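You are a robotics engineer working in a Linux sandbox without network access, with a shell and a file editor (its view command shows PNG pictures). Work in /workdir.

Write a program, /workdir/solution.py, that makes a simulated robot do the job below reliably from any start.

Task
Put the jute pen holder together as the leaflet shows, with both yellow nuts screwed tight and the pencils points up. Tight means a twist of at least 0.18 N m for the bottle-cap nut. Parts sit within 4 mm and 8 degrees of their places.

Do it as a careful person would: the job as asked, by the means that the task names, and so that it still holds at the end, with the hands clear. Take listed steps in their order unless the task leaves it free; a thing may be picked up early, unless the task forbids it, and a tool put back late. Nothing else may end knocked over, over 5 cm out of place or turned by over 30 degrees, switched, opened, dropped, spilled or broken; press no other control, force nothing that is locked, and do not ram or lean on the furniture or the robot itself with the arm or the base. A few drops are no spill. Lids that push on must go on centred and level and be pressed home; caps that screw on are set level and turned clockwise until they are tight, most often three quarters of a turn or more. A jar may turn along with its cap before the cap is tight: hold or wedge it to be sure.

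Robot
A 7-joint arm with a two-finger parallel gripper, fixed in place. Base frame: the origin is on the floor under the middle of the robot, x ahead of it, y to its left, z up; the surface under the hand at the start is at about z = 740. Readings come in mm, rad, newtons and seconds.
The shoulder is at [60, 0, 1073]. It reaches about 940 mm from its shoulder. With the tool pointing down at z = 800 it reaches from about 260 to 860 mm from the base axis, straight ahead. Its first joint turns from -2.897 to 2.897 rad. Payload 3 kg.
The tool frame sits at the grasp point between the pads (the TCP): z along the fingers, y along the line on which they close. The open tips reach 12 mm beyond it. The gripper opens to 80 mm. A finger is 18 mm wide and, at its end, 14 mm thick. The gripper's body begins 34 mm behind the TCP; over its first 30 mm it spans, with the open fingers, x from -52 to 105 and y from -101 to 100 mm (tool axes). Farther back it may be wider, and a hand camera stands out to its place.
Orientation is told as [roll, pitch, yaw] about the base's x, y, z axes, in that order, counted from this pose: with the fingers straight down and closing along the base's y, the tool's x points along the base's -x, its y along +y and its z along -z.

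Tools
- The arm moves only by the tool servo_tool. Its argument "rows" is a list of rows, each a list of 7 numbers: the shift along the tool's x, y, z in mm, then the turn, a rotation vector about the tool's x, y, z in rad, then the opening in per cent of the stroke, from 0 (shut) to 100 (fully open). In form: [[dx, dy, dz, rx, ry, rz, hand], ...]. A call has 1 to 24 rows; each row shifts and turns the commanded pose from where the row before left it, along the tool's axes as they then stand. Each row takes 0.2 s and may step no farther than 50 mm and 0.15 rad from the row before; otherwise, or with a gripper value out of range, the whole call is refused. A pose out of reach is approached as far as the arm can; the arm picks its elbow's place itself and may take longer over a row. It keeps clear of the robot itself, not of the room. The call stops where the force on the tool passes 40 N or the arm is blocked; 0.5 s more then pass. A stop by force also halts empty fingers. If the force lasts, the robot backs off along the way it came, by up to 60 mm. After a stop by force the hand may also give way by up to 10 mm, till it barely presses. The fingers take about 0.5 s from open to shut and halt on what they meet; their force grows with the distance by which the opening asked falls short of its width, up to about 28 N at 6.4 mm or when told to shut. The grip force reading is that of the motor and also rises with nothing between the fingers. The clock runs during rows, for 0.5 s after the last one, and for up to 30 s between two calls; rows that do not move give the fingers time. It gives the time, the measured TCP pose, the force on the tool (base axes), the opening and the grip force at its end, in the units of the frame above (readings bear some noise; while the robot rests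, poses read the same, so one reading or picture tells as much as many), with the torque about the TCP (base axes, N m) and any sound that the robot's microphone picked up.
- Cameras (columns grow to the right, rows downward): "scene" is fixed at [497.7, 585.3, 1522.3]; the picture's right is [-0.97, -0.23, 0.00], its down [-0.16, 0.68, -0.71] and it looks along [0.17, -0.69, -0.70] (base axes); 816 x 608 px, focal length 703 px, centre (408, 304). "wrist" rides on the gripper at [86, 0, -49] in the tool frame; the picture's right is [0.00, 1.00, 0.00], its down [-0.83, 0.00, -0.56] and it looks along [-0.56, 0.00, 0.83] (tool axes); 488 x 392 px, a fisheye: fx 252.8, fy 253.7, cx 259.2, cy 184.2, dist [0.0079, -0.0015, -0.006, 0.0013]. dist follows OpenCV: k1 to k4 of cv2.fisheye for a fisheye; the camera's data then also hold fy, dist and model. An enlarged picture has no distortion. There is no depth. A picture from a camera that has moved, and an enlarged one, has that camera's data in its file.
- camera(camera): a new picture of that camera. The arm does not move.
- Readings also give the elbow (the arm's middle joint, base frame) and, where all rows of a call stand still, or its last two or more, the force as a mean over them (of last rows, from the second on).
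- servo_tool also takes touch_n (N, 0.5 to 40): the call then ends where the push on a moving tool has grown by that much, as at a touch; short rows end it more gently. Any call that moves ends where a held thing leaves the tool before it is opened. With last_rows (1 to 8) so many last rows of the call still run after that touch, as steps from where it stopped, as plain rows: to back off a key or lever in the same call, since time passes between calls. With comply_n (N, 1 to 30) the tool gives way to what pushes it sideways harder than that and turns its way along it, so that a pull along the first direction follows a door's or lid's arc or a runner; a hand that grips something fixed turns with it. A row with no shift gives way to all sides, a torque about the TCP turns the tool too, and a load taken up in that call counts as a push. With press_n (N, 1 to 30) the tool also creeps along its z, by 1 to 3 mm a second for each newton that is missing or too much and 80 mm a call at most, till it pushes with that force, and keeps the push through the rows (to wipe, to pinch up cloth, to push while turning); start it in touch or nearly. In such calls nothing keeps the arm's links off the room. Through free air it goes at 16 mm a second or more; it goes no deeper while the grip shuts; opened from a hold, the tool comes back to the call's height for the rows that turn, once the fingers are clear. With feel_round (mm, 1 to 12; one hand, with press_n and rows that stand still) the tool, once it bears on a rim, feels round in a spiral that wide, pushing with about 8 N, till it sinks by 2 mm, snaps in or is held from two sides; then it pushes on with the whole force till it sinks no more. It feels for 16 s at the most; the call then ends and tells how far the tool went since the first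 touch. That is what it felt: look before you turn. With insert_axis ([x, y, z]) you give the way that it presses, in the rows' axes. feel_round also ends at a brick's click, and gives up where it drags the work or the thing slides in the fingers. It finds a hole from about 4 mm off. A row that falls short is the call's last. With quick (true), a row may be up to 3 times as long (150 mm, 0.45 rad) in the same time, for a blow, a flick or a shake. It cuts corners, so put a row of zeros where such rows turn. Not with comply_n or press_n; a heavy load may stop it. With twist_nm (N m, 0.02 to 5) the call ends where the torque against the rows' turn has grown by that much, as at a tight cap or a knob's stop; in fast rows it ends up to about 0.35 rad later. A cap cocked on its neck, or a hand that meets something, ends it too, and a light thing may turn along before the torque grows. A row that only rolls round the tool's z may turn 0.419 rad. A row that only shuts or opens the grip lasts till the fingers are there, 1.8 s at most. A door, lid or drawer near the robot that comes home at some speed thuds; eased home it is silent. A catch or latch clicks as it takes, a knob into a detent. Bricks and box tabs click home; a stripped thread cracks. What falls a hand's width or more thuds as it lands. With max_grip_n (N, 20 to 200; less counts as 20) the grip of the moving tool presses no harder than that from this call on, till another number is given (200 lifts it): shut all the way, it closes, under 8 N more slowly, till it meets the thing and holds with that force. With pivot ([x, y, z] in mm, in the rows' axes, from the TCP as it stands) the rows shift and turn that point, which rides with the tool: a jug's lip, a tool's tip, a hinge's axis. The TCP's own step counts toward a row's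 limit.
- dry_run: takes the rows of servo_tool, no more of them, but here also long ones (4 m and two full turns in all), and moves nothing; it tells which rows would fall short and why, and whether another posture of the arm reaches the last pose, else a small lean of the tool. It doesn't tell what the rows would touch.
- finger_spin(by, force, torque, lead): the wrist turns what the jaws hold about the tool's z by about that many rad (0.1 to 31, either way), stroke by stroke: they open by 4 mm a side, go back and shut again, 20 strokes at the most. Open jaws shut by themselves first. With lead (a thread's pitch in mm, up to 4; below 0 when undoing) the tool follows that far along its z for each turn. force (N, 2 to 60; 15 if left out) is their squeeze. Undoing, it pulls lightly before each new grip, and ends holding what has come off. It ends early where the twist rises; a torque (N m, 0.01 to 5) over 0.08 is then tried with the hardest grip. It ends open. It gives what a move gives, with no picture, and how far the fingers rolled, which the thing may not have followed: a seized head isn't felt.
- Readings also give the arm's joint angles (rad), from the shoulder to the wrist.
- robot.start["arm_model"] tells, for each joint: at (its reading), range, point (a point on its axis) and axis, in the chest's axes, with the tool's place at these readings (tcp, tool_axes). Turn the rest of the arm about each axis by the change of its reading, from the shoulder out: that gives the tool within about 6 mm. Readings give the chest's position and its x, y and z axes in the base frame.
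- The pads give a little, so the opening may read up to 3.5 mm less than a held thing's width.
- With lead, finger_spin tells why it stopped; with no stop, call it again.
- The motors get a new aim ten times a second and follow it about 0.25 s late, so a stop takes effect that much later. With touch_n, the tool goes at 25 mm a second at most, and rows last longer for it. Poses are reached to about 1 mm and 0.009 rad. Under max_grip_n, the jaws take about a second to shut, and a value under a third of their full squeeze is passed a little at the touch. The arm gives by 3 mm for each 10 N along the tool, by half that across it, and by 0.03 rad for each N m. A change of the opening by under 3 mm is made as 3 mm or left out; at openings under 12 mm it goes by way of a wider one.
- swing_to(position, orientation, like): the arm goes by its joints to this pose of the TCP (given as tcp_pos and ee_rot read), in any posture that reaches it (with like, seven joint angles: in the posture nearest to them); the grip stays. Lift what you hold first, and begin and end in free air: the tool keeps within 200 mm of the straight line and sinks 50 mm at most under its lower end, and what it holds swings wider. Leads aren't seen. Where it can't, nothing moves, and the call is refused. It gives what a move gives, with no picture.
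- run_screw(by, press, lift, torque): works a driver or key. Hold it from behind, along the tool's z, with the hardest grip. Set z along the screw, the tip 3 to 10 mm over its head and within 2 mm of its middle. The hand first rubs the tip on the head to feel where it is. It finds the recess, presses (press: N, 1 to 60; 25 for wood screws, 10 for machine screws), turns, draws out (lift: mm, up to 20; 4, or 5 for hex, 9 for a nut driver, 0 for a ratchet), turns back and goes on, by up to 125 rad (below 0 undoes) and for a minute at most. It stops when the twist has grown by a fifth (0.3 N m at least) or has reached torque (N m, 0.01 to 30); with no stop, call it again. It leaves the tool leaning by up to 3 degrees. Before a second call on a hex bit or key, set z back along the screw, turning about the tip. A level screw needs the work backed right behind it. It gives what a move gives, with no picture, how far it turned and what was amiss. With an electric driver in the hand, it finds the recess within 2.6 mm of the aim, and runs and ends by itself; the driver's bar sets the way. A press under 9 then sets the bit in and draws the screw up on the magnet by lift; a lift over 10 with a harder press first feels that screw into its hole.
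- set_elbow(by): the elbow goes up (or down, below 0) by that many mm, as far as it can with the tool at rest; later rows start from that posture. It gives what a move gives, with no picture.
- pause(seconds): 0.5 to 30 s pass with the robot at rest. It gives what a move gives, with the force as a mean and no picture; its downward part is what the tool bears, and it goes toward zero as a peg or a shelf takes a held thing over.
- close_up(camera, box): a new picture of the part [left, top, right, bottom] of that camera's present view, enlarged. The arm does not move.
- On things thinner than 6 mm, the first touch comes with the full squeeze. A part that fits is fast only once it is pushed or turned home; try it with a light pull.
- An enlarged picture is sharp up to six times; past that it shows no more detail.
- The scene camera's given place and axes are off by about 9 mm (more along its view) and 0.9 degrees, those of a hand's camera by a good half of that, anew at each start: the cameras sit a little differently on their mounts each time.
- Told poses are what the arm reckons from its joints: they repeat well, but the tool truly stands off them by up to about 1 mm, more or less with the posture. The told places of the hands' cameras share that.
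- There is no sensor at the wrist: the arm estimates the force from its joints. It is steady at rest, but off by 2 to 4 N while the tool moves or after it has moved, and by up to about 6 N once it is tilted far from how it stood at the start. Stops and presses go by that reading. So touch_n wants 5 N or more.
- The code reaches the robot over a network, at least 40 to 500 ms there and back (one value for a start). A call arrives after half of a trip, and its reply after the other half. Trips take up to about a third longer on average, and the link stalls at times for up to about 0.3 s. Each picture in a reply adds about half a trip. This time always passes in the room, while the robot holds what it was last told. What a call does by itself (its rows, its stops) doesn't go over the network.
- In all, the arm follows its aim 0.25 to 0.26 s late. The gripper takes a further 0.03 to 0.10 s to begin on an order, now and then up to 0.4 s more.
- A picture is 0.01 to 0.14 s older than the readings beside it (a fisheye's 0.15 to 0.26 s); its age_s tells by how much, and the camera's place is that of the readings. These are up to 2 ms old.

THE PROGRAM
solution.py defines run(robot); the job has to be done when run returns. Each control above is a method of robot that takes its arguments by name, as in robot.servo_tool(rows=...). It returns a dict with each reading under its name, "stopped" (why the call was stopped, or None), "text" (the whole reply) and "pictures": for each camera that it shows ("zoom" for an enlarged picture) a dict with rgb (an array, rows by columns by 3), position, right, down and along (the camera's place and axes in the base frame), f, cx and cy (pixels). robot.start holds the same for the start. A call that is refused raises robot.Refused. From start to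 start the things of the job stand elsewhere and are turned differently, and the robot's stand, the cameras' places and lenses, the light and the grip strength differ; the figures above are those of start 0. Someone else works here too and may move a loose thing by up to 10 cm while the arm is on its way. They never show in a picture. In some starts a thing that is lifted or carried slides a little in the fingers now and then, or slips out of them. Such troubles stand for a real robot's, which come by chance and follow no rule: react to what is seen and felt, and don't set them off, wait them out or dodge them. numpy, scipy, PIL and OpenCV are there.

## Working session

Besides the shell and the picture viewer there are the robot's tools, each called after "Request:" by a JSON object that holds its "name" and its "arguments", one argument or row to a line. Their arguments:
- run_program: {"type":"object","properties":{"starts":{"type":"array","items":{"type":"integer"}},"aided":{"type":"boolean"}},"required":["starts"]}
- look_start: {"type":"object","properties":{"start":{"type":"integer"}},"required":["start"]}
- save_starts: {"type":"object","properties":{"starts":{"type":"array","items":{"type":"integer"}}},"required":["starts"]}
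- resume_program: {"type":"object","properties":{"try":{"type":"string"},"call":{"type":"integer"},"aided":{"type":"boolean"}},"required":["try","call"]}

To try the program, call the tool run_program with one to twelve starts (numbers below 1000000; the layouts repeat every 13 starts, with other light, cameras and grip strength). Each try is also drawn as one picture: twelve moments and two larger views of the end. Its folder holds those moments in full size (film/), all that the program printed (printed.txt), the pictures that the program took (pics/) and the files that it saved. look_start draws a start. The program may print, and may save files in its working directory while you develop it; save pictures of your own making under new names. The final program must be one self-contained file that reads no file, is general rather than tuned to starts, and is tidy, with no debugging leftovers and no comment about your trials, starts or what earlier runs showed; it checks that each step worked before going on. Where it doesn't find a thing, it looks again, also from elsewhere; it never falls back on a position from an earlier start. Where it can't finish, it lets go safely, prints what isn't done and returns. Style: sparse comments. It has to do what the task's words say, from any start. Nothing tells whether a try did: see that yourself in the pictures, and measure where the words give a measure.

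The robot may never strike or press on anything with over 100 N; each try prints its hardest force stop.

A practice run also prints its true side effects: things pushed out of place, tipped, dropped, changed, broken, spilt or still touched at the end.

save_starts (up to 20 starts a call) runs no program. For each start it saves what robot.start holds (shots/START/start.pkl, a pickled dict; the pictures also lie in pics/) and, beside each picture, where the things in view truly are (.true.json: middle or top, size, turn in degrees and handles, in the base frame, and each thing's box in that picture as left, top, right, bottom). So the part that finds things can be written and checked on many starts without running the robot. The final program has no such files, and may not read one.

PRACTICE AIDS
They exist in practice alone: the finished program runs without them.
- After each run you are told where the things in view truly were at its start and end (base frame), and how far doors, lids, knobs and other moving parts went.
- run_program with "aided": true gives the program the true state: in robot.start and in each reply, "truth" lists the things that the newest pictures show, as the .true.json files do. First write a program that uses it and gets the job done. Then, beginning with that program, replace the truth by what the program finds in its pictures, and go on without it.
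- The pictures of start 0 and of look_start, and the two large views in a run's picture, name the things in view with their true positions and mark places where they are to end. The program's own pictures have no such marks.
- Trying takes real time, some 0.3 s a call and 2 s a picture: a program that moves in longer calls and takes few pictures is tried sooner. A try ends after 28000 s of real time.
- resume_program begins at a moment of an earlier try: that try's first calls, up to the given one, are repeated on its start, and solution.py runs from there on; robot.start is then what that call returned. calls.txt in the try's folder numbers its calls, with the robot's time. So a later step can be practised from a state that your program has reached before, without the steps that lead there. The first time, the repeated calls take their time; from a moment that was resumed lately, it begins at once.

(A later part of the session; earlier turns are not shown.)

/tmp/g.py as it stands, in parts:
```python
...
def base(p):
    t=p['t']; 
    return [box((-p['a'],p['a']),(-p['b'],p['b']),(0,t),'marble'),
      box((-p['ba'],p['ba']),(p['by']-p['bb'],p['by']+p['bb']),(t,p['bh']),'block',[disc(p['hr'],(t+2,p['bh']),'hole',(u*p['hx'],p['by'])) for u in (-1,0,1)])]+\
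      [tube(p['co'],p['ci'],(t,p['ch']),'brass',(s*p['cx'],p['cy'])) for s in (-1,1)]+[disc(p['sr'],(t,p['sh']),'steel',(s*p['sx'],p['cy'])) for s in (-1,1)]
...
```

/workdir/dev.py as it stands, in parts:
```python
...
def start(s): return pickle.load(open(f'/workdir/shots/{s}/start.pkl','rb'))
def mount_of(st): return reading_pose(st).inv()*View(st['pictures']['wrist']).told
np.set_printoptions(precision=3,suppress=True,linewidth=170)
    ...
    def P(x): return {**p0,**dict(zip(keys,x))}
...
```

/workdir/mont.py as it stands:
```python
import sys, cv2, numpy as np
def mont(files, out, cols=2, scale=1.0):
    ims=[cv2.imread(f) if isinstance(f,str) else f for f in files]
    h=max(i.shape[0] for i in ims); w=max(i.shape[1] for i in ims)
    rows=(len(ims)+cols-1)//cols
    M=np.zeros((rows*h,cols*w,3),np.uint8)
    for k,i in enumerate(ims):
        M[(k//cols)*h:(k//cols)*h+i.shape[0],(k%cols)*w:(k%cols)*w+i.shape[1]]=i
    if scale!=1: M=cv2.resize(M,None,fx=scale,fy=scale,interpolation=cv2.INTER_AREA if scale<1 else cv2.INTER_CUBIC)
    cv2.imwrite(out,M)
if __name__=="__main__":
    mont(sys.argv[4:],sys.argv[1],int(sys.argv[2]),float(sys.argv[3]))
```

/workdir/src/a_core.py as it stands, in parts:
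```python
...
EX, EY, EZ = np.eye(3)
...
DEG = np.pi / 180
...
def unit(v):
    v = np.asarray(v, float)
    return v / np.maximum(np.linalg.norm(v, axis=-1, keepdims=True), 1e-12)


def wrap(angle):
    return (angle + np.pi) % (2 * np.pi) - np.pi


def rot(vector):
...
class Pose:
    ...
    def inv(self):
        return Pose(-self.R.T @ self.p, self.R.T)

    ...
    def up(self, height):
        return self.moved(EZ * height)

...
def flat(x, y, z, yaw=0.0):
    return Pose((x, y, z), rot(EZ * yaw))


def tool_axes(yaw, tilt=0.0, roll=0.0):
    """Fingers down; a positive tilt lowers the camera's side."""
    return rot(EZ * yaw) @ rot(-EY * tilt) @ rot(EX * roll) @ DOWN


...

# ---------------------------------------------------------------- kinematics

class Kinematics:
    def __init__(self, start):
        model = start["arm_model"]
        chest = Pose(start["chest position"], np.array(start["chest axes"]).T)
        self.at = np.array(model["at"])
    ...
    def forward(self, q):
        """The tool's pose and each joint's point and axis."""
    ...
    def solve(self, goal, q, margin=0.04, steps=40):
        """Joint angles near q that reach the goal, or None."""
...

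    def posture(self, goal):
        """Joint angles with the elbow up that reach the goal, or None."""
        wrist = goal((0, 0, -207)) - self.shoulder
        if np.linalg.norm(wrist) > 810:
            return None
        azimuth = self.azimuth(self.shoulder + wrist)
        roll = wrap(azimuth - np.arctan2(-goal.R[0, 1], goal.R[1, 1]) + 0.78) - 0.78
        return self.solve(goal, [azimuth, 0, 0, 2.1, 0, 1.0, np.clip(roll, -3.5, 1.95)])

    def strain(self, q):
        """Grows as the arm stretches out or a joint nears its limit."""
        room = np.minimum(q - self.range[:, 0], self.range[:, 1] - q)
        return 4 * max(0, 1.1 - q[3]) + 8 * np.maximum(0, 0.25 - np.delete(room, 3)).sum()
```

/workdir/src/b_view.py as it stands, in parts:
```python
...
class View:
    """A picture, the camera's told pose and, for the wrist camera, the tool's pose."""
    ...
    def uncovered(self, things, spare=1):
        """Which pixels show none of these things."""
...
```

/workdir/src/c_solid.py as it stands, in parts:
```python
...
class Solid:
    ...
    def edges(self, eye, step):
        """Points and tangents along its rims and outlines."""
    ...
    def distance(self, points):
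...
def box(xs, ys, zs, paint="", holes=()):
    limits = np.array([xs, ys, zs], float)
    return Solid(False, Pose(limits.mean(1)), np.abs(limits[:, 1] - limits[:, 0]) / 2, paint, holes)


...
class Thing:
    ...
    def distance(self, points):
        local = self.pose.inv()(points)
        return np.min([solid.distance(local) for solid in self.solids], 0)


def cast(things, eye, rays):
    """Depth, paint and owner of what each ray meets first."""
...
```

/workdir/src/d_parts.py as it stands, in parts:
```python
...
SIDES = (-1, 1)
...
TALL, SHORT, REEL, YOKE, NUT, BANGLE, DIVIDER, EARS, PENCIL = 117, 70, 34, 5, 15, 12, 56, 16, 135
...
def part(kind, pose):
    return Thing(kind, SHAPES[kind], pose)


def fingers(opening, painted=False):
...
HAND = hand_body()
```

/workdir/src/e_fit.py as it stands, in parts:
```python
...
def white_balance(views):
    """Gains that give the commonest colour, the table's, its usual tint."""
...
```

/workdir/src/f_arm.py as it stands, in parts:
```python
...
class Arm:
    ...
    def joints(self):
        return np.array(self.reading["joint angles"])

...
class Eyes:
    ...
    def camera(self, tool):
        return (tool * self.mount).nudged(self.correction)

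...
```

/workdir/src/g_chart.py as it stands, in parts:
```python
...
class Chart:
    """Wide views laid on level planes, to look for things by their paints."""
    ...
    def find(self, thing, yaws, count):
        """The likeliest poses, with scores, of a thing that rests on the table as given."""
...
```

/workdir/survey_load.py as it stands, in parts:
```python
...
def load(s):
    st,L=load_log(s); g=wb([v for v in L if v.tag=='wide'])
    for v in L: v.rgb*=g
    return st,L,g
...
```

View /workdir/v/a.png

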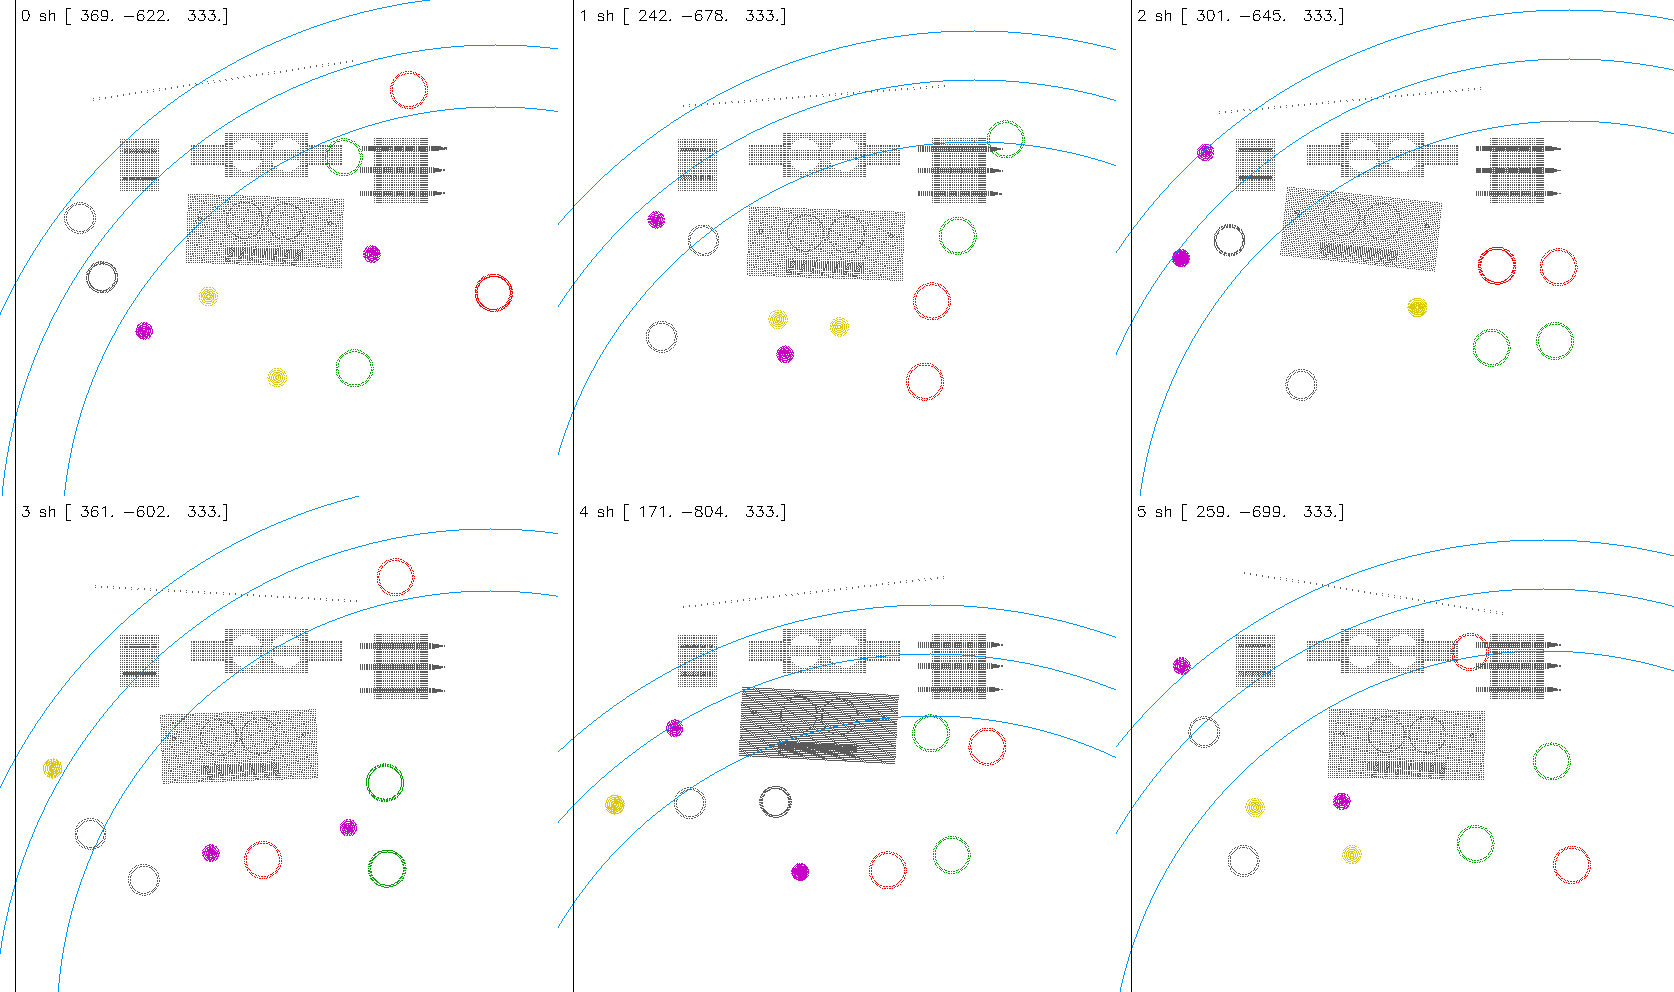

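View /workdir/v/b.png

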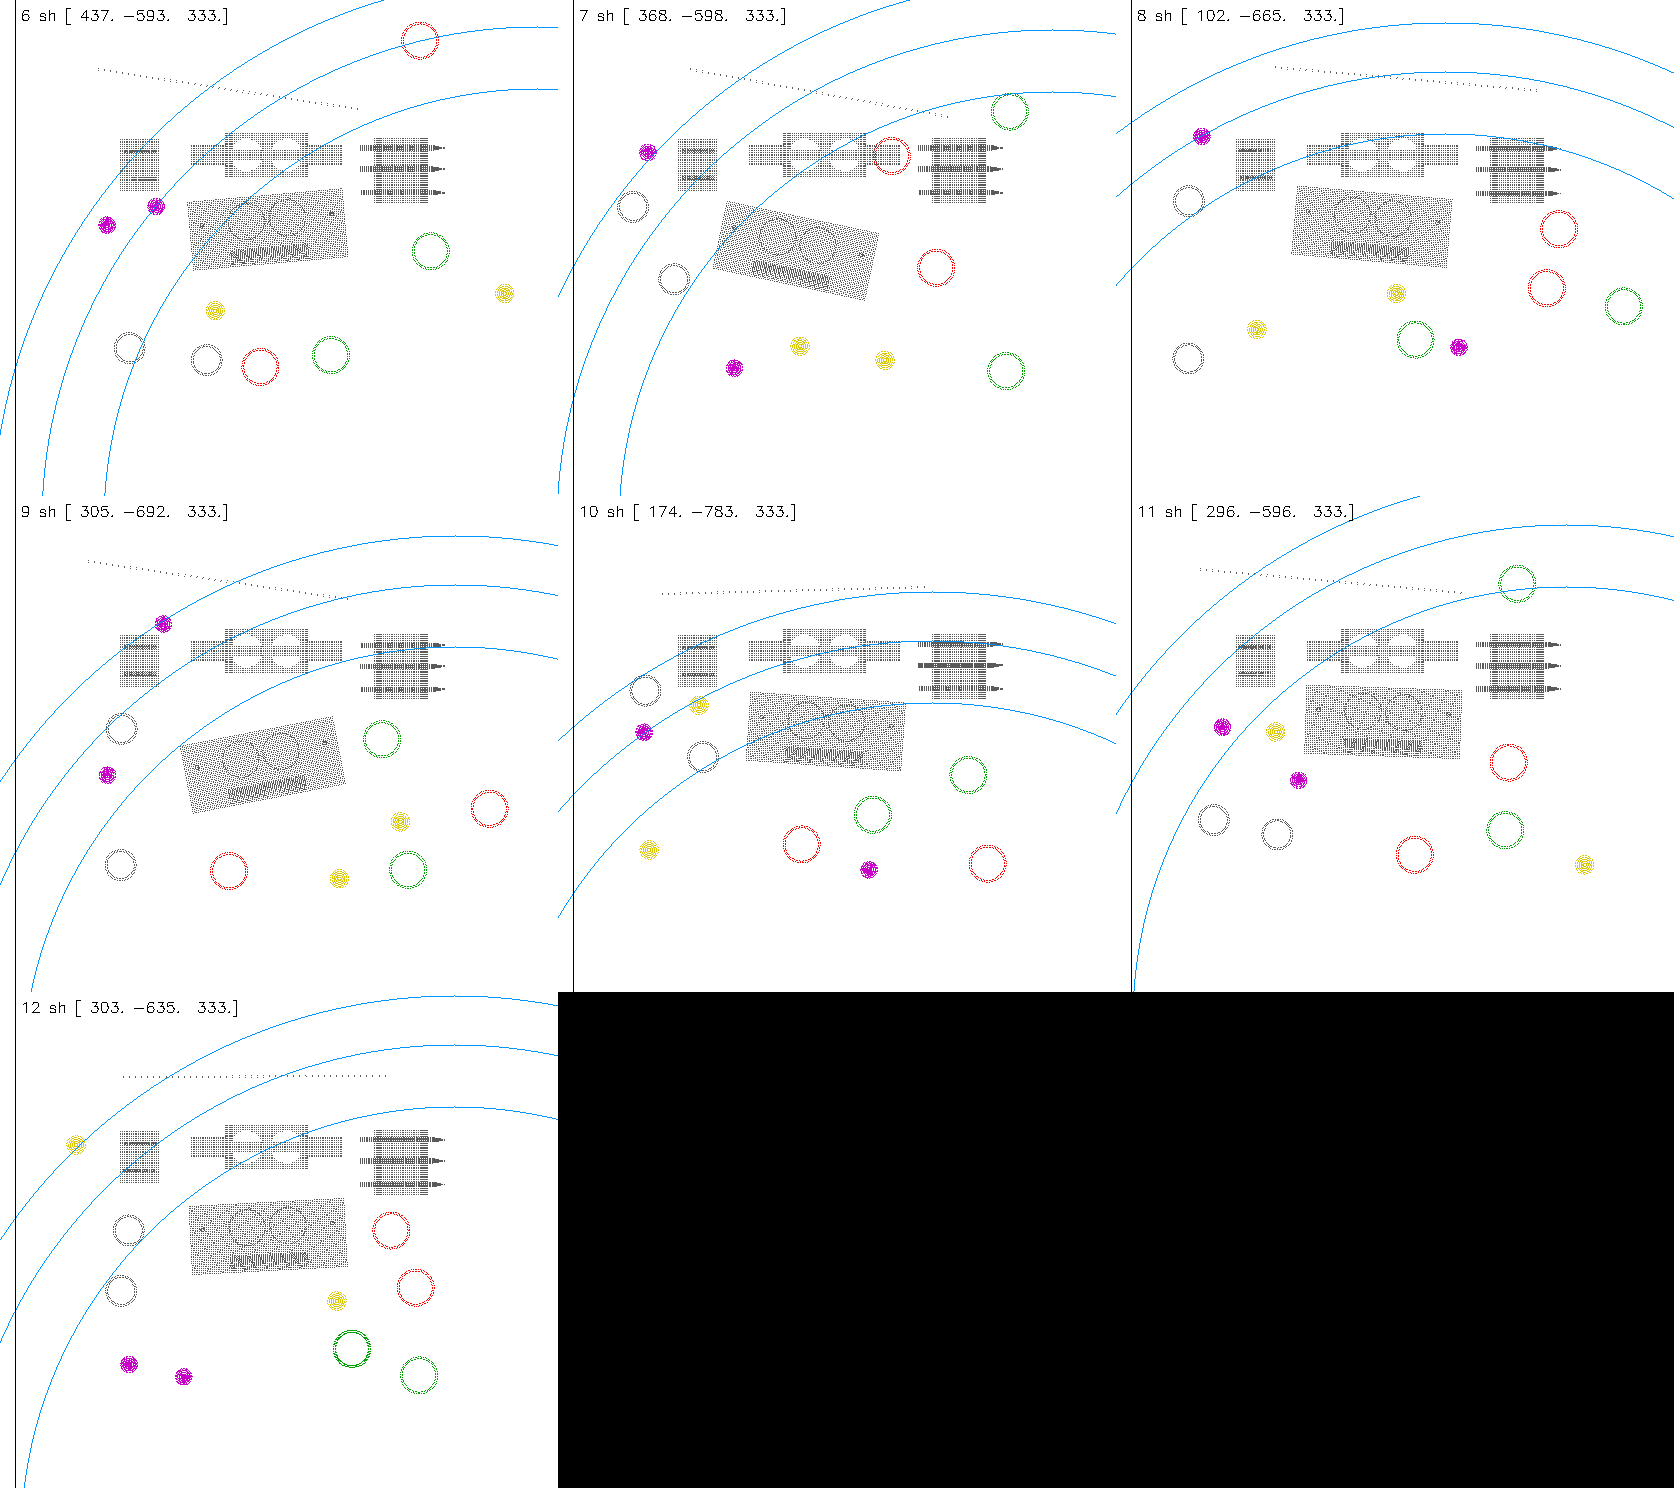

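```bash
cd /workdir; python - <<'E'
import re
p='src/a_core.py'; s=open(p).read()
s=s.replace('''    def posture(self, goal):
        """Joint angles with the elbow up that reach the goal, or None."""
        wrist = goal((0, 0, -207)) - self.shoulder
        if np.linalg.norm(wrist) > 810:
            return None
        azimuth = self.azimuth(self.shoulder + wrist)
''','''    def slack(self, goal):
        """How much farther (mm) the arm could stretch at this pose."""
        x, y, z = goal.inv()(self.shoulder)
        return ARM_LENGTH - np.hypot(np.hypot(x, y) - WRIST_OFFSET, z + WRIST_LENGTH)

    def posture(self, goal):
        """Joint angles with the elbow up that reach the goal, or None."""
        if self.slack(goal) < 0:
            return None
        azimuth = self.azimuth(goal((0, 0, -WRIST_LENGTH)))
''')
s=s.replace('''    def strain(self, q):
        """Grows as the arm stretches out or a joint nears its limit."""
        room = np.minimum(q - self.range[:, 0], self.range[:, 1] - q)
        return 4 * max(0, 1.1 - q[3]) + 8 * np.maximum(0, 0.25 - np.delete(room, 3)).sum()
''','''    def strain(self, q):
        """Grows as a joint nears its limit."""
        room = np.minimum(q - self.range[:, 0], self.range[:, 1] - q)
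        return 8 * np.maximum(0, 0.25 - np.delete(room, 3)).sum()
''')
s=s.replace('''# ---------------------------------------------------------------- kinematics

''','''# ---------------------------------------------------------------- kinematics

ARM_LENGTH, WRIST_OFFSET, WRIST_LENGTH = 719, 88, 207


''')
open(p,'w').write(s)
E
cat > src/g_world.py <<'E'


# ---------------------------------------------------------------- what stands where

class World:
    def __init__(self, table):
        self.table = table
        self.base = None
        self.loose, self.fitted, self.fixed, self.walls = [], [], [], []
        self.clutter = self.bare = np.zeros((0, 2))

    def things(self, *without):
        everything = [self.base, *self.fitted, *self.loose, *self.fixed]
        return [thing for thing in everything if thing and not any(thing is other for other in without)]

    def obstacles(self, point, *without, reach=300):
        """Points of what surely stands near a point, and of how high unknown things may stand."""
        low, high = (np.column_stack([self.clutter, np.full(len(self.clutter), self.table + height)])
                     for height in (26, 53))
        known = np.vstack([low, *(thing.points() for thing in self.things(*without) + self.walls)])
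        return [p[np.linalg.norm(p[:, :2] - point[:2], axis=1) < reach] for p in (known, high)]

    def arm_room(self, joints):
        """How far wrist and forearm keep from the walls and the leaflet."""
        points = np.linspace(joints[3], joints[5], 5)
        big = self.walls + [thing for thing in self.fixed if thing.kind == "leaflet"]
        return min([100] + [thing.distance(points).min() - 70 for thing in big])

    def hidden(self, eye, points, *without):
        """The share of these points that other things hide."""
        away = np.reshape(points, (-1, 3)) - eye
        return np.mean(cast(self.things(*without), eye, unit(away))[0] < np.linalg.norm(away, axis=1) - 3)
E
cat > src/h_plan.py <<'E'


# ---------------------------------------------------------------- choosing grasps

PAD = 3.0
EYE = np.array([86.0, 0.0, -49.0])
ROUND = np.arange(0, 360, 10) * DEG
TWOFOLD = np.array([0, np.pi])
TILTS = (0, 10, 18, 25, 32, 40, 47, 54, -10, -20, -30, -38, -46, -54)
HAND_POINTS = np.vstack([solid.edges(EZ, 25)[0] for solid in HAND])


class Grasp:
    """The tool's pose in a part's frame, with the pads' middle at a point of it."""

    def __init__(self, point, width, tilt, yaw=0, roll=0, cost=0.0):
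        axes = tool_axes(yaw * DEG, tilt * DEG, roll * DEG)
        self.pose = Pose(np.array(point, float) - axes[:, 2] * PAD, axes)
        self.width, self.cost = width, cost + 0.4 * (tilt / 20) ** 2 + 0.1 * abs(roll)


def over(floor, tilt):
    """The lowest height of the pads' middle that keeps the tips off a floor."""
    return floor + 10.6 * np.cos(tilt * DEG) + 8.5 * abs(np.sin(tilt * DEG))


def round_grasps(width, heights):
    """Across a round part: by its middle, or a little short of it where the hand leans far."""
    return [Grasp((-np.sign(t) * short, 0, max(h, over(0, t))), width, t, cost=c + 0.6 * short)
            for t in TILTS for h, c in heights for short in ((0, 5) if abs(t) > 28 else (0,))]


def grasps(kind):
    """The ways to hold a part, the turns about its axis that leave it the same, and how it may be rocked."""
    if kind.endswith("can"):
        top = TALL if kind == "tall can" else SHORT
        return round_grasps(50, [(top - 17, 0), (top - 8, 2), (top / 2, 2)]), ROUND, (0, 6, -6)
    if kind == "reel":
        return round_grasps(26, [(20, 0), (26, 2), (32, 5)]), ROUND, (0, 8, -8, 16, -16)
    if kind == "nut":
        return round_grasps(30, [(0, 0), (17, 4)]), ROUND, (0, 7, -7)
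    if kind.endswith("bangle"):
        return round_grasps(60, [(0, 0)]), ROUND, (0,)
    if kind == "yoke":
        return [Grasp((x, 0, max(z, over(floor, t))), width, t, yaw=180, roll=r, cost=x / 30 + c)
                for x, width in ((44, 68), (52, 68), (79, 32)) for z, floor, c in ((4, -8, 0), (8, -2, 1.5))
                for t in (0, 8, 16, 25, 34) for r in (0, -5, 5, -10, 10) if width * np.tan(abs(r) * DEG) < 7
                ], TWOFOLD, (0,)
    if kind.endswith("divider"):
        holds = [(t, DIVIDER - depth, c) for t in TILTS for depth, c in ((5, 0), (1, 1.5))]
        faces = [Grasp((x, 0, h), 4, t, cost=c + 0.5 + abs(x - 13 * np.sign(-t or 1)) / 13)
                 for x in (0, 13, -13) for t, h, c in holds]
        return faces + [Grasp((0, 0, h), 50, t, yaw=90 + skew, cost=c + abs(skew) / 5)
                        for skew in (0, 11, -11) for t, h, c in holds], TWOFOLD, (0,)
    return [Grasp((np.sign(t) * 1.5, 0, z), 7, t, cost=abs(z - 72) / 10 + abs(t - 54) / 40 - 0.4 * (t / 20) ** 2)
            for z in (62, 72, 82) for t in (46, 54, 62, 70, -68, -78)], np.arange(0, 360, 6) * DEG, (0,)


def clearance(solids, tool, points):
    local = tool.inv()(points)
    near = local[(np.abs(local - (20, 0, -80)) < (115, 130, 125)).all(1)]
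    return min([25.0] + [solid.distance(near).min() for solid in solids if len(near)])


def way_out(tool):
    """Upwards, in the plane between the pads."""
    return unit(EZ - tool.R[:, 1] * tool.R[2, 1])


class Stance:
    """A pose of the tool on a part, how wide the fingers may open there, and what speaks against it."""

    def __init__(self, pose, spin, cost):
        self.pose, self.spin, self.cost = pose, spin, cost
        self.opening = self.room = self.joints = None
        self.lift = self.stroke = 0


class Site:
    """Where a part is to be taken or left."""

    def __init__(self, kin, world, thing, pose, gaps, hover):
        self.kin, self.world, self.thing, self.pose = kin, world, thing, pose
        self.gaps, self.hover = gaps, hover
        self.hard, self.tall = world.obstacles(pose.p, thing)

    def stances(self, grasp, spins, rocks=(0,), lift=0):
        """Stances within reach, the handiest first."""
        found = []
        for spin, rock in itertools.product(spins, rocks):
            tool = self.pose.up(lift) * Pose(R=rot(EZ * spin)) * grasp.pose
            if tool.R[2, 2] > -0.15 or abs(tool.R[2, 1]) > 0.2:
                continue
            middle, axes = tool(EZ * PAD), rot(np.cross(tool.R[:, 1], EZ) * rock * DEG) @ tool.R
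            tool = Pose(middle - axes[:, 2] * PAD, axes)
            slack = self.kin.slack(tool)
            if slack > 0:
                heading = np.arctan2(-tool.R[0, 1], tool.R[1, 1])
                cost = 0.25 * abs(wrap(heading - self.kin.azimuth(tool.p))) + 0.25 * abs(rock)
                found.append(Stance(tool, spin, cost + 4 * np.exp(-slack / 15) + 4 * np.exp(-slack / 3)))
        return sorted(found, key=lambda stance: stance.cost)

    def admits(self, stance, width):
        """Checks a stance against the surroundings and the arm, and adds to its cost."""
        pose, table = stance.pose, self.world.table
        body = pose(HAND_POINTS)[:, 2].min() - table
        tips = pose([(x, y * (width / 2 + 19), 12) for x in (-7, 7) for y in SIDES])
        if body < 2 or tips[:, 2].min() < table + 0.3:
            return False
        body = min(body, clearance(HAND, pose, self.hard))
        if body < 0.5:
            return False
        options = []
        for gap in self.gaps:
            opening = min(width + 2 * gap, 80)
            room = clearance(fingers(opening), pose, self.hard)
            options.append((0.3 * max(0, 3.5 - room) ** 2 + 0.3 * (self.gaps[0] - gap), opening, room))
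            if room > 3.5:
                break
        cost, stance.opening, room = min(options)
        stance.room = min(room, body)
        q = stance.joints = self.kin.posture(pose) if room > 0 else None
        high = None if q is None else self.kin.solve(pose.up(self.hover), q)
        if high is None or self.world.arm_room(self.kin.forward(q)[1]) < 0:
            return False
        cost += 0.06 * max(0, 9 - body) ** 2 + 3 * (clearance(HAND, pose, self.tall) < 3)
        cost += 2 * self.world.hidden(pose.up(self.hover)(EYE), pose(EZ * PAD), self.thing)
        stance.cost += cost + max(self.kin.strain(q), self.kin.strain(high))
        return True

    def best(self, stances, width, limit):
        best = None
        for stance in stances:
            if stance.cost >= limit:
                break
            if self.admits(stance, width) and stance.cost < limit:
                best, limit = stance, stance.cost
        return best

    def stroke(self, stances, width):
        """The best clockwise run of stances, told by its first one."""
        usable = {round(s.spin / DEG / 10) % 36: s for s in stances
                  if self.admits(s, width) and s.room > 2.5 and s.cost < 6}
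        best = None
        for first, stance in usable.items():
            run = [stance]
            while len(run) < 15 and (first - len(run)) % 36 in usable:
                run.append(usable[(first - len(run)) % 36])
                if np.abs(run[-1].joints - run[-2].joints).max() > 0.6:
                    break
                cost = np.mean([s.cost for s in run]) + 25 / (len(run) - 1)
                if len(run) > 4 and (not best or cost < best[0]):
                    best = cost, stance, (len(run) - 1) * 10 * DEG
        if best:
            cost, stance, stance.stroke = best
            stance.cost = cost
            return stance


class Plan:
    def __init__(self, grasp, pick, put):
        self.grasp, self.pick, self.put = grasp, pick, put
        self.cost = grasp.cost + pick.cost + put.cost + 0.12 * put.lift


def plan_move(kin, world, thing, goal, host=None, drop=0, screw=False, any_turn=False):
    """The best grasp with its stances at the part and at its goal, or None."""
    family, spins, rocks = grasps(thing.kind)
    here = Site(kin, world, thing, thing.pose, (7, 5, 3), 50)
    there = Site(kin, world, thing, goal, (4, 3), 60)
    own = part(thing.kind, Pose()).points()
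    best, limit = None, 40
    for grasp in sorted(family, key=lambda g: g.cost):
        if grasp.cost >= limit:
            break
        if clearance(HAND, grasp.pose, own) < 2:
            continue
        pick = here.best(here.stances(grasp, spins, rocks), grasp.width, limit - grasp.cost)
        lift = next((h for h in range(0, drop + 1, 2) if not host or min(
            clearance(HAND, goal.up(h) * grasp.pose, host.points()) - 1.5,
            clearance(fingers(grasp.width), goal.up(h) * grasp.pose, host.points())) > 1), None)
        if not pick or lift is None:
            continue
        options = there.stances(grasp, ROUND if any_turn else spins, lift=lift)
        left = limit - grasp.cost - pick.cost - 0.12 * lift
        put = there.stroke(options, grasp.width) if screw else there.best(options, grasp.width, left)
        if put and put.cost < left:
            put.lift = lift
            best = Plan(grasp, pick, put)
            limit = best.cost
    return best
E
cat > t_plan.py <<'E'
exec(open('/workdir/dev.py').read())
import time
ALL=pickle.load(open('layouts.pkl','rb'))
def goals(B):
    g=lambda u,v,z,yaw=0:B*flat(u,v,z,yaw)
    return [('short can',g(33,16,17),{}),('tall can',g(-33,16,17),{}),('reel',g(-105,16,17),{}),('reel',g(105,16,17),{}),('yoke',g(0,16,51),{}),
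    ('nut',g(-105,16,56),dict(screw=True)),('nut',g(105,16,56),dict(screw=True)),
    ('red bangle',g(-33,16,56),dict(host=1,drop=60)),('green bangle',g(33,16,56),dict(host=0,drop=30)),('green bangle',g(-33,16,68),dict(host=1,drop=48)),('red bangle',g(33,16,68),dict(host=0,drop=12)),
    ('orange divider',g(33,16,47),dict(host=0,drop=10)),('blue divider',g(33,16,47,np.pi/2),dict(host=0,drop=10)),
    ('red pencil',g(-42,-41,19),{}),('yellow pencil',g(0,-41,19),{}),('blue pencil',g(42,-41,19),{})]
def world_of(s):
    A=ALL[s]; P=[]
    for k,p,R in A['parts']:
        if not any(q.kind==k and np.linalg.norm(q.pose.p-p)<10 for q in P): P.append(part(k,Pose(p,R)))
    T=Pose(*A['T']); w=World(740); w.base=[p for p in P if p.kind=='base'][0]; w.loose=[p for p in P if p.kind!='base']
    w.fixed=[part('leaflet',Pose(*A['lf'])),part('cradle',T),part('divider rack',T*Pose((-205,-15.5,0))),part('pencil rack',T*Pose((217,-25,0)))]
    w.walls=[Thing('wall',[box((-402,-400),(-600,500),(0,600))],T)]
    return w,Kinematics(start(s))
def say(kind,rr,t,r,w,kin):
    if not r: return print(f"  {kind:15s} r{rr:.0f} {t:4.1f}s NO PLAN")
    g,a,b=r.grasp,r.pick,r.put; tilt=np.degrees(np.arcsin(-g.pose.R[2,0])); hd=lambda q:np.degrees(wrap(np.arctan2(-q.R[0,1],q.R[1,1])-w.base.pose.yaw))
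    print(f"  {kind:15s} r{rr:.0f} {t:4.1f}s c{r.cost:4.1f} w{g.width} {np.round(g.pose((0,0,3))).astype(int)} t{tilt:.0f} |hd{hd(a.pose):4.0f} roll{np.degrees(a.pose.R[2,1]):3.0f} op{a.opening} rm{a.room:4.1f} sl{kin.slack(a.pose):3.0f} c{a.cost:.1f} |hd{hd(b.pose):4.0f} rm{b.room:4.1f} l{b.lift} c{b.cost:.1f}", np.degrees(b.stroke).round() or '')
if __name__=='__main__':
  lim=float(sys.argv[1])
  for s in map(int,sys.argv[2:]):
    w,kin=world_of(s); print('layout',s)
    for kind,goal,o in goals(w.base.pose):
        o=dict(o)
        if 'host' in o: o['host']=w.fitted[o['host']]
        t=time.time(); c=[p for p in w.loose if p.kind==kind]
        if not c: w.fitted.append(part(kind,goal)); continue
        c.sort(key=lambda p:np.linalg.norm(p.pose.p[:2]-kin.shoulder[:2])); th=c[0]
        r=plan_move(kin,w,th,goal,**o); rr=np.linalg.norm(th.pose.p[:2]-kin.shoulder[:2])
        if not r or r.cost>lim: say(kind,rr,time.time()-t,r,w,kin)
        if not r or r.cost>14:
            t=time.time(); g2=w.base.pose*flat(-33,16,94) if 'divider' in kind else Pose([*(w.base.pose((200,-150,0))[:2]),740])
            say('   staged',rr,time.time()-t,plan_move(kin,w,th,g2,any_turn=True),w,kin)
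        w.loose.remove(th); w.fitted.append(part(kind,goal))
E
export OMP_NUM_THREADS=1; python t_plan.py 0 4 > v/p1.txt & python t_plan.py 7 7 2 9 > v/p2.txt; wait; cat v/p1.txt v/p2.txt
```

```text
layout 4
  short can       r614  0.0s c 0.0 w50 [ 0  0 53] t-0 |hd 120 roll  0 op64 rm18.2 sl189 c0.0 |hd 100 rm22.9 l0 c0.0 
  tall can        r680  0.0s c 0.0 w50 [  0   0 100] t-0 |hd 126 roll  0 op64 rm25.0 sl126 c0.0 |hd 110 rm23.6 l0 c0.0 
  reel            r494  2.7s c 2.7 w26 [ 0  0 20] t18 |hd 118 roll  0 op40 rm25.0 sl346 c0.0 |hd  50 rm 9.7 l0 c2.3 
  reel            r795  3.2s c 2.6 w26 [ 0  0 20] t18 |hd 123 roll  0 op40 rm12.8 sl 57 c0.1 |hd 130 rm 9.7 l0 c2.1 
  yoke            r822  0.3s c11.3 w32 [79  0  9] t-0 |hd-177 roll -5 op46 rm 1.7 sl  7 c6.3 |hd-180 rm10.1 l0 c0.3 
  nut             r754  4.8s c 6.2 w30 [ 0  0 13] t18 |hd 160 roll  0 op44 rm16.6 sl 91 c0.1 |hd  60 rm 3.6 l0 c5.7 60.0
  red bangle      r456  3.6s c 6.4 w60 [ 0  0 12] t-10 |hd 100 roll  0 op74 rm19.7 sl302 c0.0 |hd 110 rm 3.8 l36 c2.0 
  green bangle    r476  0.8s c 0.4 w60 [ 0  0 12] t-10 |hd  89 roll  0 op74 rm25.0 sl282 c0.0 |hd  40 rm 4.1 l0 c0.3 
  green bangle    r671  4.4s c 5.2 w60 [ 0  0 12] t-10 |hd  40 roll  0 op74 rm 9.4 sl104 c0.2 |hd 110 rm 3.8 l24 c2.0 
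  red bangle      r656  0.8s c 0.4 w60 [ 0  0 12] t-10 |hd  89 roll  0 op74 rm25.0 sl105 c0.0 |hd  40 rm 6.6 l0 c0.3 
  orange divider  r854  1.6s NO PLAN
     staged       r854  0.0s c 1.8 w50 [ 0  0 51] t32 |hd  93 roll  0 op64 rm11.6 sl 27 c0.8 |hd 110 rm 4.5 l0 c0.0 
  blue divider    r894  0.5s c 6.8 w50 [ 0  0 51] t-54 |hd -87 roll  0 op64 rm10.4 sl  9 c3.2 |hd  -0 rm 5.0 l2 c0.5 
  red pencil      r780  1.8s c 4.4 w7 [ 2  0 72] t70 |hd   3 roll  6 op21 rm 0.9 sl 27 c3.2 |hd 132 rm 5.5 l0 c0.8 
  yellow pencil   r814  0.0s NO PLAN
     staged       r814  0.0s NO PLAN
  blue pencil     r742  0.5s c 1.1 w7 [ 2  0 72] t70 |hd   3 roll  0 op21 rm 3.0 sl 45 c0.6 |hd 126 rm14.5 l0 c0.1 
layout 7
  reel            r888  3.8s c18.6 w26 [-5  0 32] t40 |hd 139 roll-16 op40 rm 4.3 sl  5 c8.9 |hd 160 rm14.1 l0 c0.1 
     staged       r888  0.0s c18.6 w26 [-5  0 32] t40 |hd 139 roll-16 op40 rm 4.3 sl  5 c8.9 |hd 166 rm11.3 l0 c0.1 
layout 2
  reel            r875  6.3s c14.8 w26 [ 0  0 26] t32 |hd 147 roll-16 op40 rm 1.5 sl 10 c9.7 |hd 150 rm14.1 l0 c2.1 
     staged       r875  0.0s c12.8 w26 [ 0  0 26] t32 |hd 147 roll-16 op40 rm 1.5 sl 10 c9.7 |hd 141 rm 5.8 l0 c0.1 
layout 9
  reel            r874  7.8s c15.5 w26 [ 0  0 32] t-46 |hd -27 roll  0 op40 rm 1.2 sl  5 c6.2 |hd  70 rm12.8 l0 c2.2 
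     staged       r874  0.0s c13.3 w26 [ 0  0 32] t-46 |hd -27 roll  0 op40 rm 1.2 sl  5 c6.2 |hd  93 rm11.0 l0 c0.0 
```

```bash
cd /workdir; sed -i 's/abs(tool.R\[2, 1\]) > 0.2:/abs(tool.R[2, 1]) > 0.45:/' src/h_plan.py; export OMP_NUM_THREADS=1; python t_plan.py 6.5 0 1 3 4 5 6 > v/p1.txt & python t_plan.py 6.5 8 10 11 12 > v/p2.txt; wait; cat v/p1.txt v/p2.txt
```

```text
layout 0
layout 1
layout 3
  nut             r818  4.4s c 6.6 w30 [ 0  0 13] t18 |hd 156 roll  0 op44 rm10.7 sl 33 c0.5 |hd   0 rm 5.1 l0 c5.8 60.0
layout 4
  yoke            r822  0.5s c11.3 w32 [79  0  9] t-0 |hd-177 roll -5 op46 rm 1.7 sl  7 c6.3 |hd-180 rm10.1 l0 c0.3 
  orange divider  r854  1.4s NO PLAN
     staged       r854  0.0s c 1.8 w50 [ 0  0 51] t32 |hd  93 roll  0 op64 rm11.6 sl 27 c0.8 |hd 110 rm 4.5 l0 c0.0 
  blue divider    r894  0.5s c 6.8 w50 [ 0  0 51] t-54 |hd -87 roll  0 op64 rm10.4 sl  9 c3.2 |hd  -0 rm 5.0 l2 c0.5 
  yellow pencil   r814  0.3s c 7.9 w7 [ 2  0 72] t70 |hd   3 roll 12 op13 rm 0.0 sl 10 c7.4 |hd 132 rm13.3 l0 c0.1 
layout 5
  reel            r891  3.4s c14.3 w26 [-5  0 26] t40 |hd 146 roll-16 op40 rm 6.0 sl  7 c7.5 |hd 130 rm14.1 l0 c0.1 
     staged       r891  0.0s c13.8 w26 [ 0  0 32] t40 |hd 146 roll -8 op40 rm 9.1 sl  3 c7.1 |hd 116 rm11.3 l0 c0.1 
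layout 6
  yoke            r736  1.0s c 7.5 w32 [79  0 10] t8 |hd 176 roll  5 op46 rm 2.9 sl105 c2.5 |hd-179 rm13.6 l0 c0.3 
  blue divider    r877  1.2s c 7.4 w50 [ 0  0 51] t-46 |hd -84 roll  0 op64 rm25.0 sl 13 c2.4 |hd  11 rm 4.9 l2 c0.5 
layout 8
layout 10
layout 11
layout 12
  nut             r883  0.9s NO PLAN
     staged       r883  0.0s NO PLAN
```

```bash
cd /workdir; cat > t_y.py <<'E'
exec(open('/workdir/dev.py').read())
import time
ALL=pickle.load(open('layouts.pkl','rb'))
for s in range(33):
    st=start(s); T=Pose(*ALL[s%13]['T']); kin=Kinematics(st); o=[]
    v=View(st['pictures']['scene']); v.clear=np.ones(v.rgb.shape[:2],bool); g=white_balance([v]); v.rgb*=g
    t=time.time(); ch=Chart([v],740,kin.shoulder,950)
    f=ch.find(part('yoke',Pose((0,0,16))),np.arange(0,180,10)*DEG,2)
    print(s,g,*[f'{sc:.2f} d{np.linalg.norm(p.p[:2]-T.p[:2]):.0f} a{(np.degrees(p.yaw-T.yaw)+90)%180-90:.0f} |' for sc,p in f],round(time.time()-t,1),'tool in T',T.inv()(st['tcp_pos']).round(),'scene cam',T.inv()(v.camera.p).round())
E
python t_y.py
```

```text
0 [1.    0.873 0.744] 0.02 d869 a34 | 0.02 d844 a84 | 0.8 tool in T [ 261. -165.  282.] scene cam [-355. -713.  782.]
1 [1.    0.884 0.765] 0.03 d15 a2 | 0.02 d40 a2 | 0.8 tool in T [-129. -519.  270.] scene cam [ 732. -283.  742.]
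2 [1.    0.846 0.74 ] 0.01 d19 a-5 | 0.01 d47 a-5 | 0.8 tool in T [  99. -343.  301.] scene cam [ 695. -248.  612.]
3 [1.    0.894 0.777] 0.01 d16 a0 | 0.01 d21 a0 | 0.8 tool in T [ 256. -219.  338.] scene cam [1027. -560.  828.]
4 [1.    0.888 0.757] 0.01 d40 a2 | 0.01 d124 a2 | 0.8 tool in T [ 385. -434.  309.] scene cam [1158. -621. 1270.]
5 [1.    0.882 0.777] 0.01 d18 a-5 | 0.00 d14 a-5 | 0.7 tool in T [ 275. -203.  251.] scene cam [ -32. -386. 1020.]
6 [1.    0.908 0.809] 0.00 d5 a-2 | 0.00 d32 a-2 | 0.8 tool in T [ 208. -223.  308.] scene cam [ -28. -315. 1014.]
7 [1.    0.871 0.759] 0.01 d23 a-6 | 0.01 d25 a-6 | 0.8 tool in T [ -38. -554.  302.] scene cam [ 928. -696.  948.]
8 [1.    0.874 0.762] 0.01 d12 a3 | 0.01 d38 a3 | 0.7 tool in T [-226. -402.  332.] scene cam [ 956. -555.  912.]
9 [1.    0.897 0.756] 0.01 d21 a4 | 0.01 d63 a24 | 0.7 tool in T [-124. -398.  294.] scene cam [ 485. -582.  860.]
10 [1.    0.873 0.757] 0.02 d21 a0 | 0.01 d44 a0 | 0.7 tool in T [-126. -461.  254.] scene cam [ 515. -460.  893.]
11 [1.    1.093 1.223] 0.71 d5 a5 | 0.30 d61 a25 | 0.8 tool in T [ 394. -260.  331.] scene cam [ -17. -466.  960.]
12 [1.    0.852 0.735] 0.01 d32 a-3 | 0.01 d5 a-3 | 0.8 tool in T [  37. -286.  325.] scene cam [ 662. -532.  667.]
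13 [1.    0.88  0.739] 0.01 d28 a4 | 0.00 d29 a24 | 0.7 tool in T [ 151. -325.  276.] scene cam [1227. -426. 1273.]
14 [1.    1.067 1.18 ] 0.84 d32 a2 | 0.32 d86 a22 | 0.7 tool in T [  87. -366.  327.] scene cam [-347. -690.  901.]
15 [1.    0.924 0.802] 0.00 d15 a-5 | 0.00 d66 a35 | 0.8 tool in T [ 275. -161.  276.] scene cam [-180. -347.  973.]
16 [1.    0.89  0.746] 0.01 d40 a0 | 0.01 d63 a0 | 0.8 tool in T [ 426. -168.  318.] scene cam [ -30. -472. 1036.]
17 [1.    0.914 0.797] 0.01 d5 a2 | 0.01 d64 a22 | 0.8 tool in T [-229. -570.  342.] scene cam [ 482. -431.  876.]
18 [1.    0.866 0.738] 0.01 d11 a-5 | 0.01 d22 a5 | 0.7 tool in T [ -67. -490.  259.] scene cam [ 567. -665.  588.]
19 [1.    0.955 0.866] 0.00 d734 a88 | 0.00 d746 a88 | 0.7 tool in T [  66. -283.  290.] scene cam [ 934. -442.  711.]
20 [1.    0.89  0.765] 0.01 d24 a4 | 0.01 d40 a4 | 0.8 tool in T [-105. -412.  282.] scene cam [ 603. -628.  785.]
21 [1.    0.868 0.736] 0.00 d21 a3 | 0.00 d47 a13 | 0.8 tool in T [ 162. -240.  281.] scene cam [  -2. -446. 1391.]
22 [1.    0.891 0.776] 0.02 d15 a4 | 0.02 d146 a-56 | 0.8 tool in T [ 279. -334.  295.] scene cam [ 565. -726. 1182.]
23 [1.    0.876 0.766] 0.01 d9 a0 | 0.01 d64 a30 | 0.7 tool in T [-246. -472.  338.] scene cam [ 559. -379.  877.]
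24 [1.    0.853 0.713] 0.00 d20 a-5 | 0.00 d53 a35 | 0.8 tool in T [ 249. -266.  313.] scene cam [1228. -831.  998.]
25 [1.    0.9   0.777] 0.01 d20 a-3 | 0.01 d33 a7 | 0.8 tool in T [ 204. -295.  302.] scene cam [ 968. -565.  848.]
26 [1.    0.872 0.751] 0.03 d954 a44 | 0.03 d958 a-16 | 0.8 tool in T [ 484. -172.  252.] scene cam [-319. -625.  828.]
27 [1.    0.883 0.762] 0.04 d17 a2 | 0.03 d15 a2 | 0.8 tool in T [ -63. -357.  324.] scene cam [ 752. -272.  716.]
28 [1.    1.099 1.256] 0.70 d19 a5 | 0.30 d46 a35 | 0.8 tool in T [ 388. -213.  343.] scene cam [  30. -504.  966.]
29 [1.    0.896 0.763] 0.01 d17 a0 | 0.01 d105 a-20 | 0.8 tool in T [ -35. -266.  261.] scene cam [ 755. -480.  618.]
30 [1.    0.902 0.788] 0.02 d23 a2 | 0.01 d46 a2 | 0.8 tool in T [ 392. -440.  255.] scene cam [ 732. -364.  655.]
31 [1.    0.903 0.799] 0.01 d27 a-5 | 0.00 d45 a5 | 0.8 tool in T [ -29. -501.  315.] scene cam [ 606. -604.  600.]
32 [1.    0.916 0.788] 0.00 d14 a-2 | 0.00 d40 a-2 | 0.8 tool in T [ 297. -274.  316.] scene cam [ 730. -612.  323.]
```

```bash
cd /workdir; cat > t_y.py <<'E'
exec(open('/workdir/dev.py').read())
import time
ALL=pickle.load(open('layouts.pkl','rb'))
for s in range(33):
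    st=start(s); T=Pose(*ALL[s%13]['T']); kin=Kinematics(st); o=[]
    v=View(st['pictures']['scene']); v.clear=np.ones(v.rgb.shape[:2],bool)
    w=View(st['pictures']['wrist'],mount_of(st),80); w.clear=w.uncovered([Thing('h',HAND+fingers(80),w.tool)],3)
    for views in ([v],[w],[v,w]):
        ch=Chart(views,740,kin.shoulder,950)
        f=ch.find(part('yoke',Pose((0,0,16))),np.arange(0,180,10)*DEG,1)
        o+=[f'{sc:.2f} d{np.linalg.norm(p.p[:2]-T.p[:2]):3.0f} a{(np.degrees(p.yaw-T.yaw)+90)%180-90:3.0f} |' for sc,p in f]
    print(s,*o)
E
python t_y.py
```

```text
0 0.73 d 20 a  4 | 0.66 d  7 a  4 | 0.36 d 17 a  4 |
1 0.85 d 14 a  2 | 0.00 d1197 a  2 | 0.85 d 14 a  2 |
2 0.72 d 19 a -5 | 0.61 d  9 a  5 | 0.38 d 19 a -5 |
3 0.86 d 23 a  0 | 0.77 d  9 a  0 | 0.44 d 23 a  0 |
4 0.77 d 33 a  2 | 0.22 d 12 a  2 | 0.65 d 33 a  2 |
5 0.69 d 16 a -5 | 0.58 d 12 a -5 | 0.33 d 16 a -5 |
6 0.64 d  5 a -2 | 0.75 d  3 a -2 | 0.67 d  2 a -2 |
7 0.69 d 26 a -6 | 0.63 d  3 a  4 | 0.34 d 25 a -6 |
8 0.74 d 13 a  3 | 0.67 d  7 a  3 | 0.53 d  7 a -7 |
9 0.67 d 21 a  4 | 0.62 d  3 a  4 | 0.49 d 19 a  4 |
10 0.84 d 14 a  0 | 0.50 d 10 a  0 | 0.53 d 14 a  0 |
11 0.67 d  5 a  5 | 0.57 d  7 a  5 | 0.55 d  3 a -5 |
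12 0.77 d 37 a -3 | 0.66 d  5 a -3 | 0.44 d 34 a -3 |
13 0.77 d 27 a  4 | 0.68 d  6 a  4 | 0.40 d 27 a  4 |
14 0.84 d 32 a  2 | 0.70 d 13 a  2 | 0.41 d 32 a  2 |
15 0.66 d 15 a -5 | 0.65 d  9 a -5 | 0.36 d  9 a -5 |
16 0.82 d 31 a  0 | 0.76 d  4 a  0 | 0.42 d 31 a  0 |
17 0.81 d  5 a  2 | 0.48 d 23 a  2 | 0.45 d  7 a  2 |
18 0.72 d  9 a -5 | 0.68 d  7 a  5 | 0.65 d  9 a  5 |
19 0.04 d  3 a -2 | 0.57 d 14 a -2 | 0.30 d 14 a -2 |
20 0.71 d 24 a  4 | 0.37 d 11 a  4 | 0.44 d 22 a  4 |
21 0.73 d 19 a  3 | 0.76 d 10 a  3 | 0.44 d  8 a  3 |
22 0.29 d 17 a  4 | 0.30 d 10 a  4 | 0.32 d  5 a -6 |
23 0.86 d 15 a  0 | 0.32 d 12 a  0 | 0.69 d 12 a  0 |
24 0.68 d 20 a -5 | 0.68 d  1 a -5 | 0.36 d 18 a -5 |
25 0.74 d 21 a -3 | 0.72 d  9 a -3 | 0.43 d 18 a -3 |
26 0.76 d 23 a  4 | 0.29 d  4 a  4 | 0.71 d 23 a  4 |
27 0.81 d 18 a  2 | 0.69 d  5 a  2 | 0.60 d 13 a  2 |
28 0.66 d 19 a  5 | 0.61 d  4 a -5 | 0.35 d 16 a  5 |
29 0.88 d 14 a  0 | 0.89 d  4 a  0 | 0.57 d  4 a  0 |
30 0.85 d 19 a  2 | 0.03 d124 a-48 | 0.83 d 19 a  2 |
31 0.65 d 26 a  5 | 0.61 d 32 a -5 | 0.40 d 26 a  5 |
32 0.84 d 14 a -2 | 0.79 d 11 a -2 | 0.43 d 13 a -2 |
```

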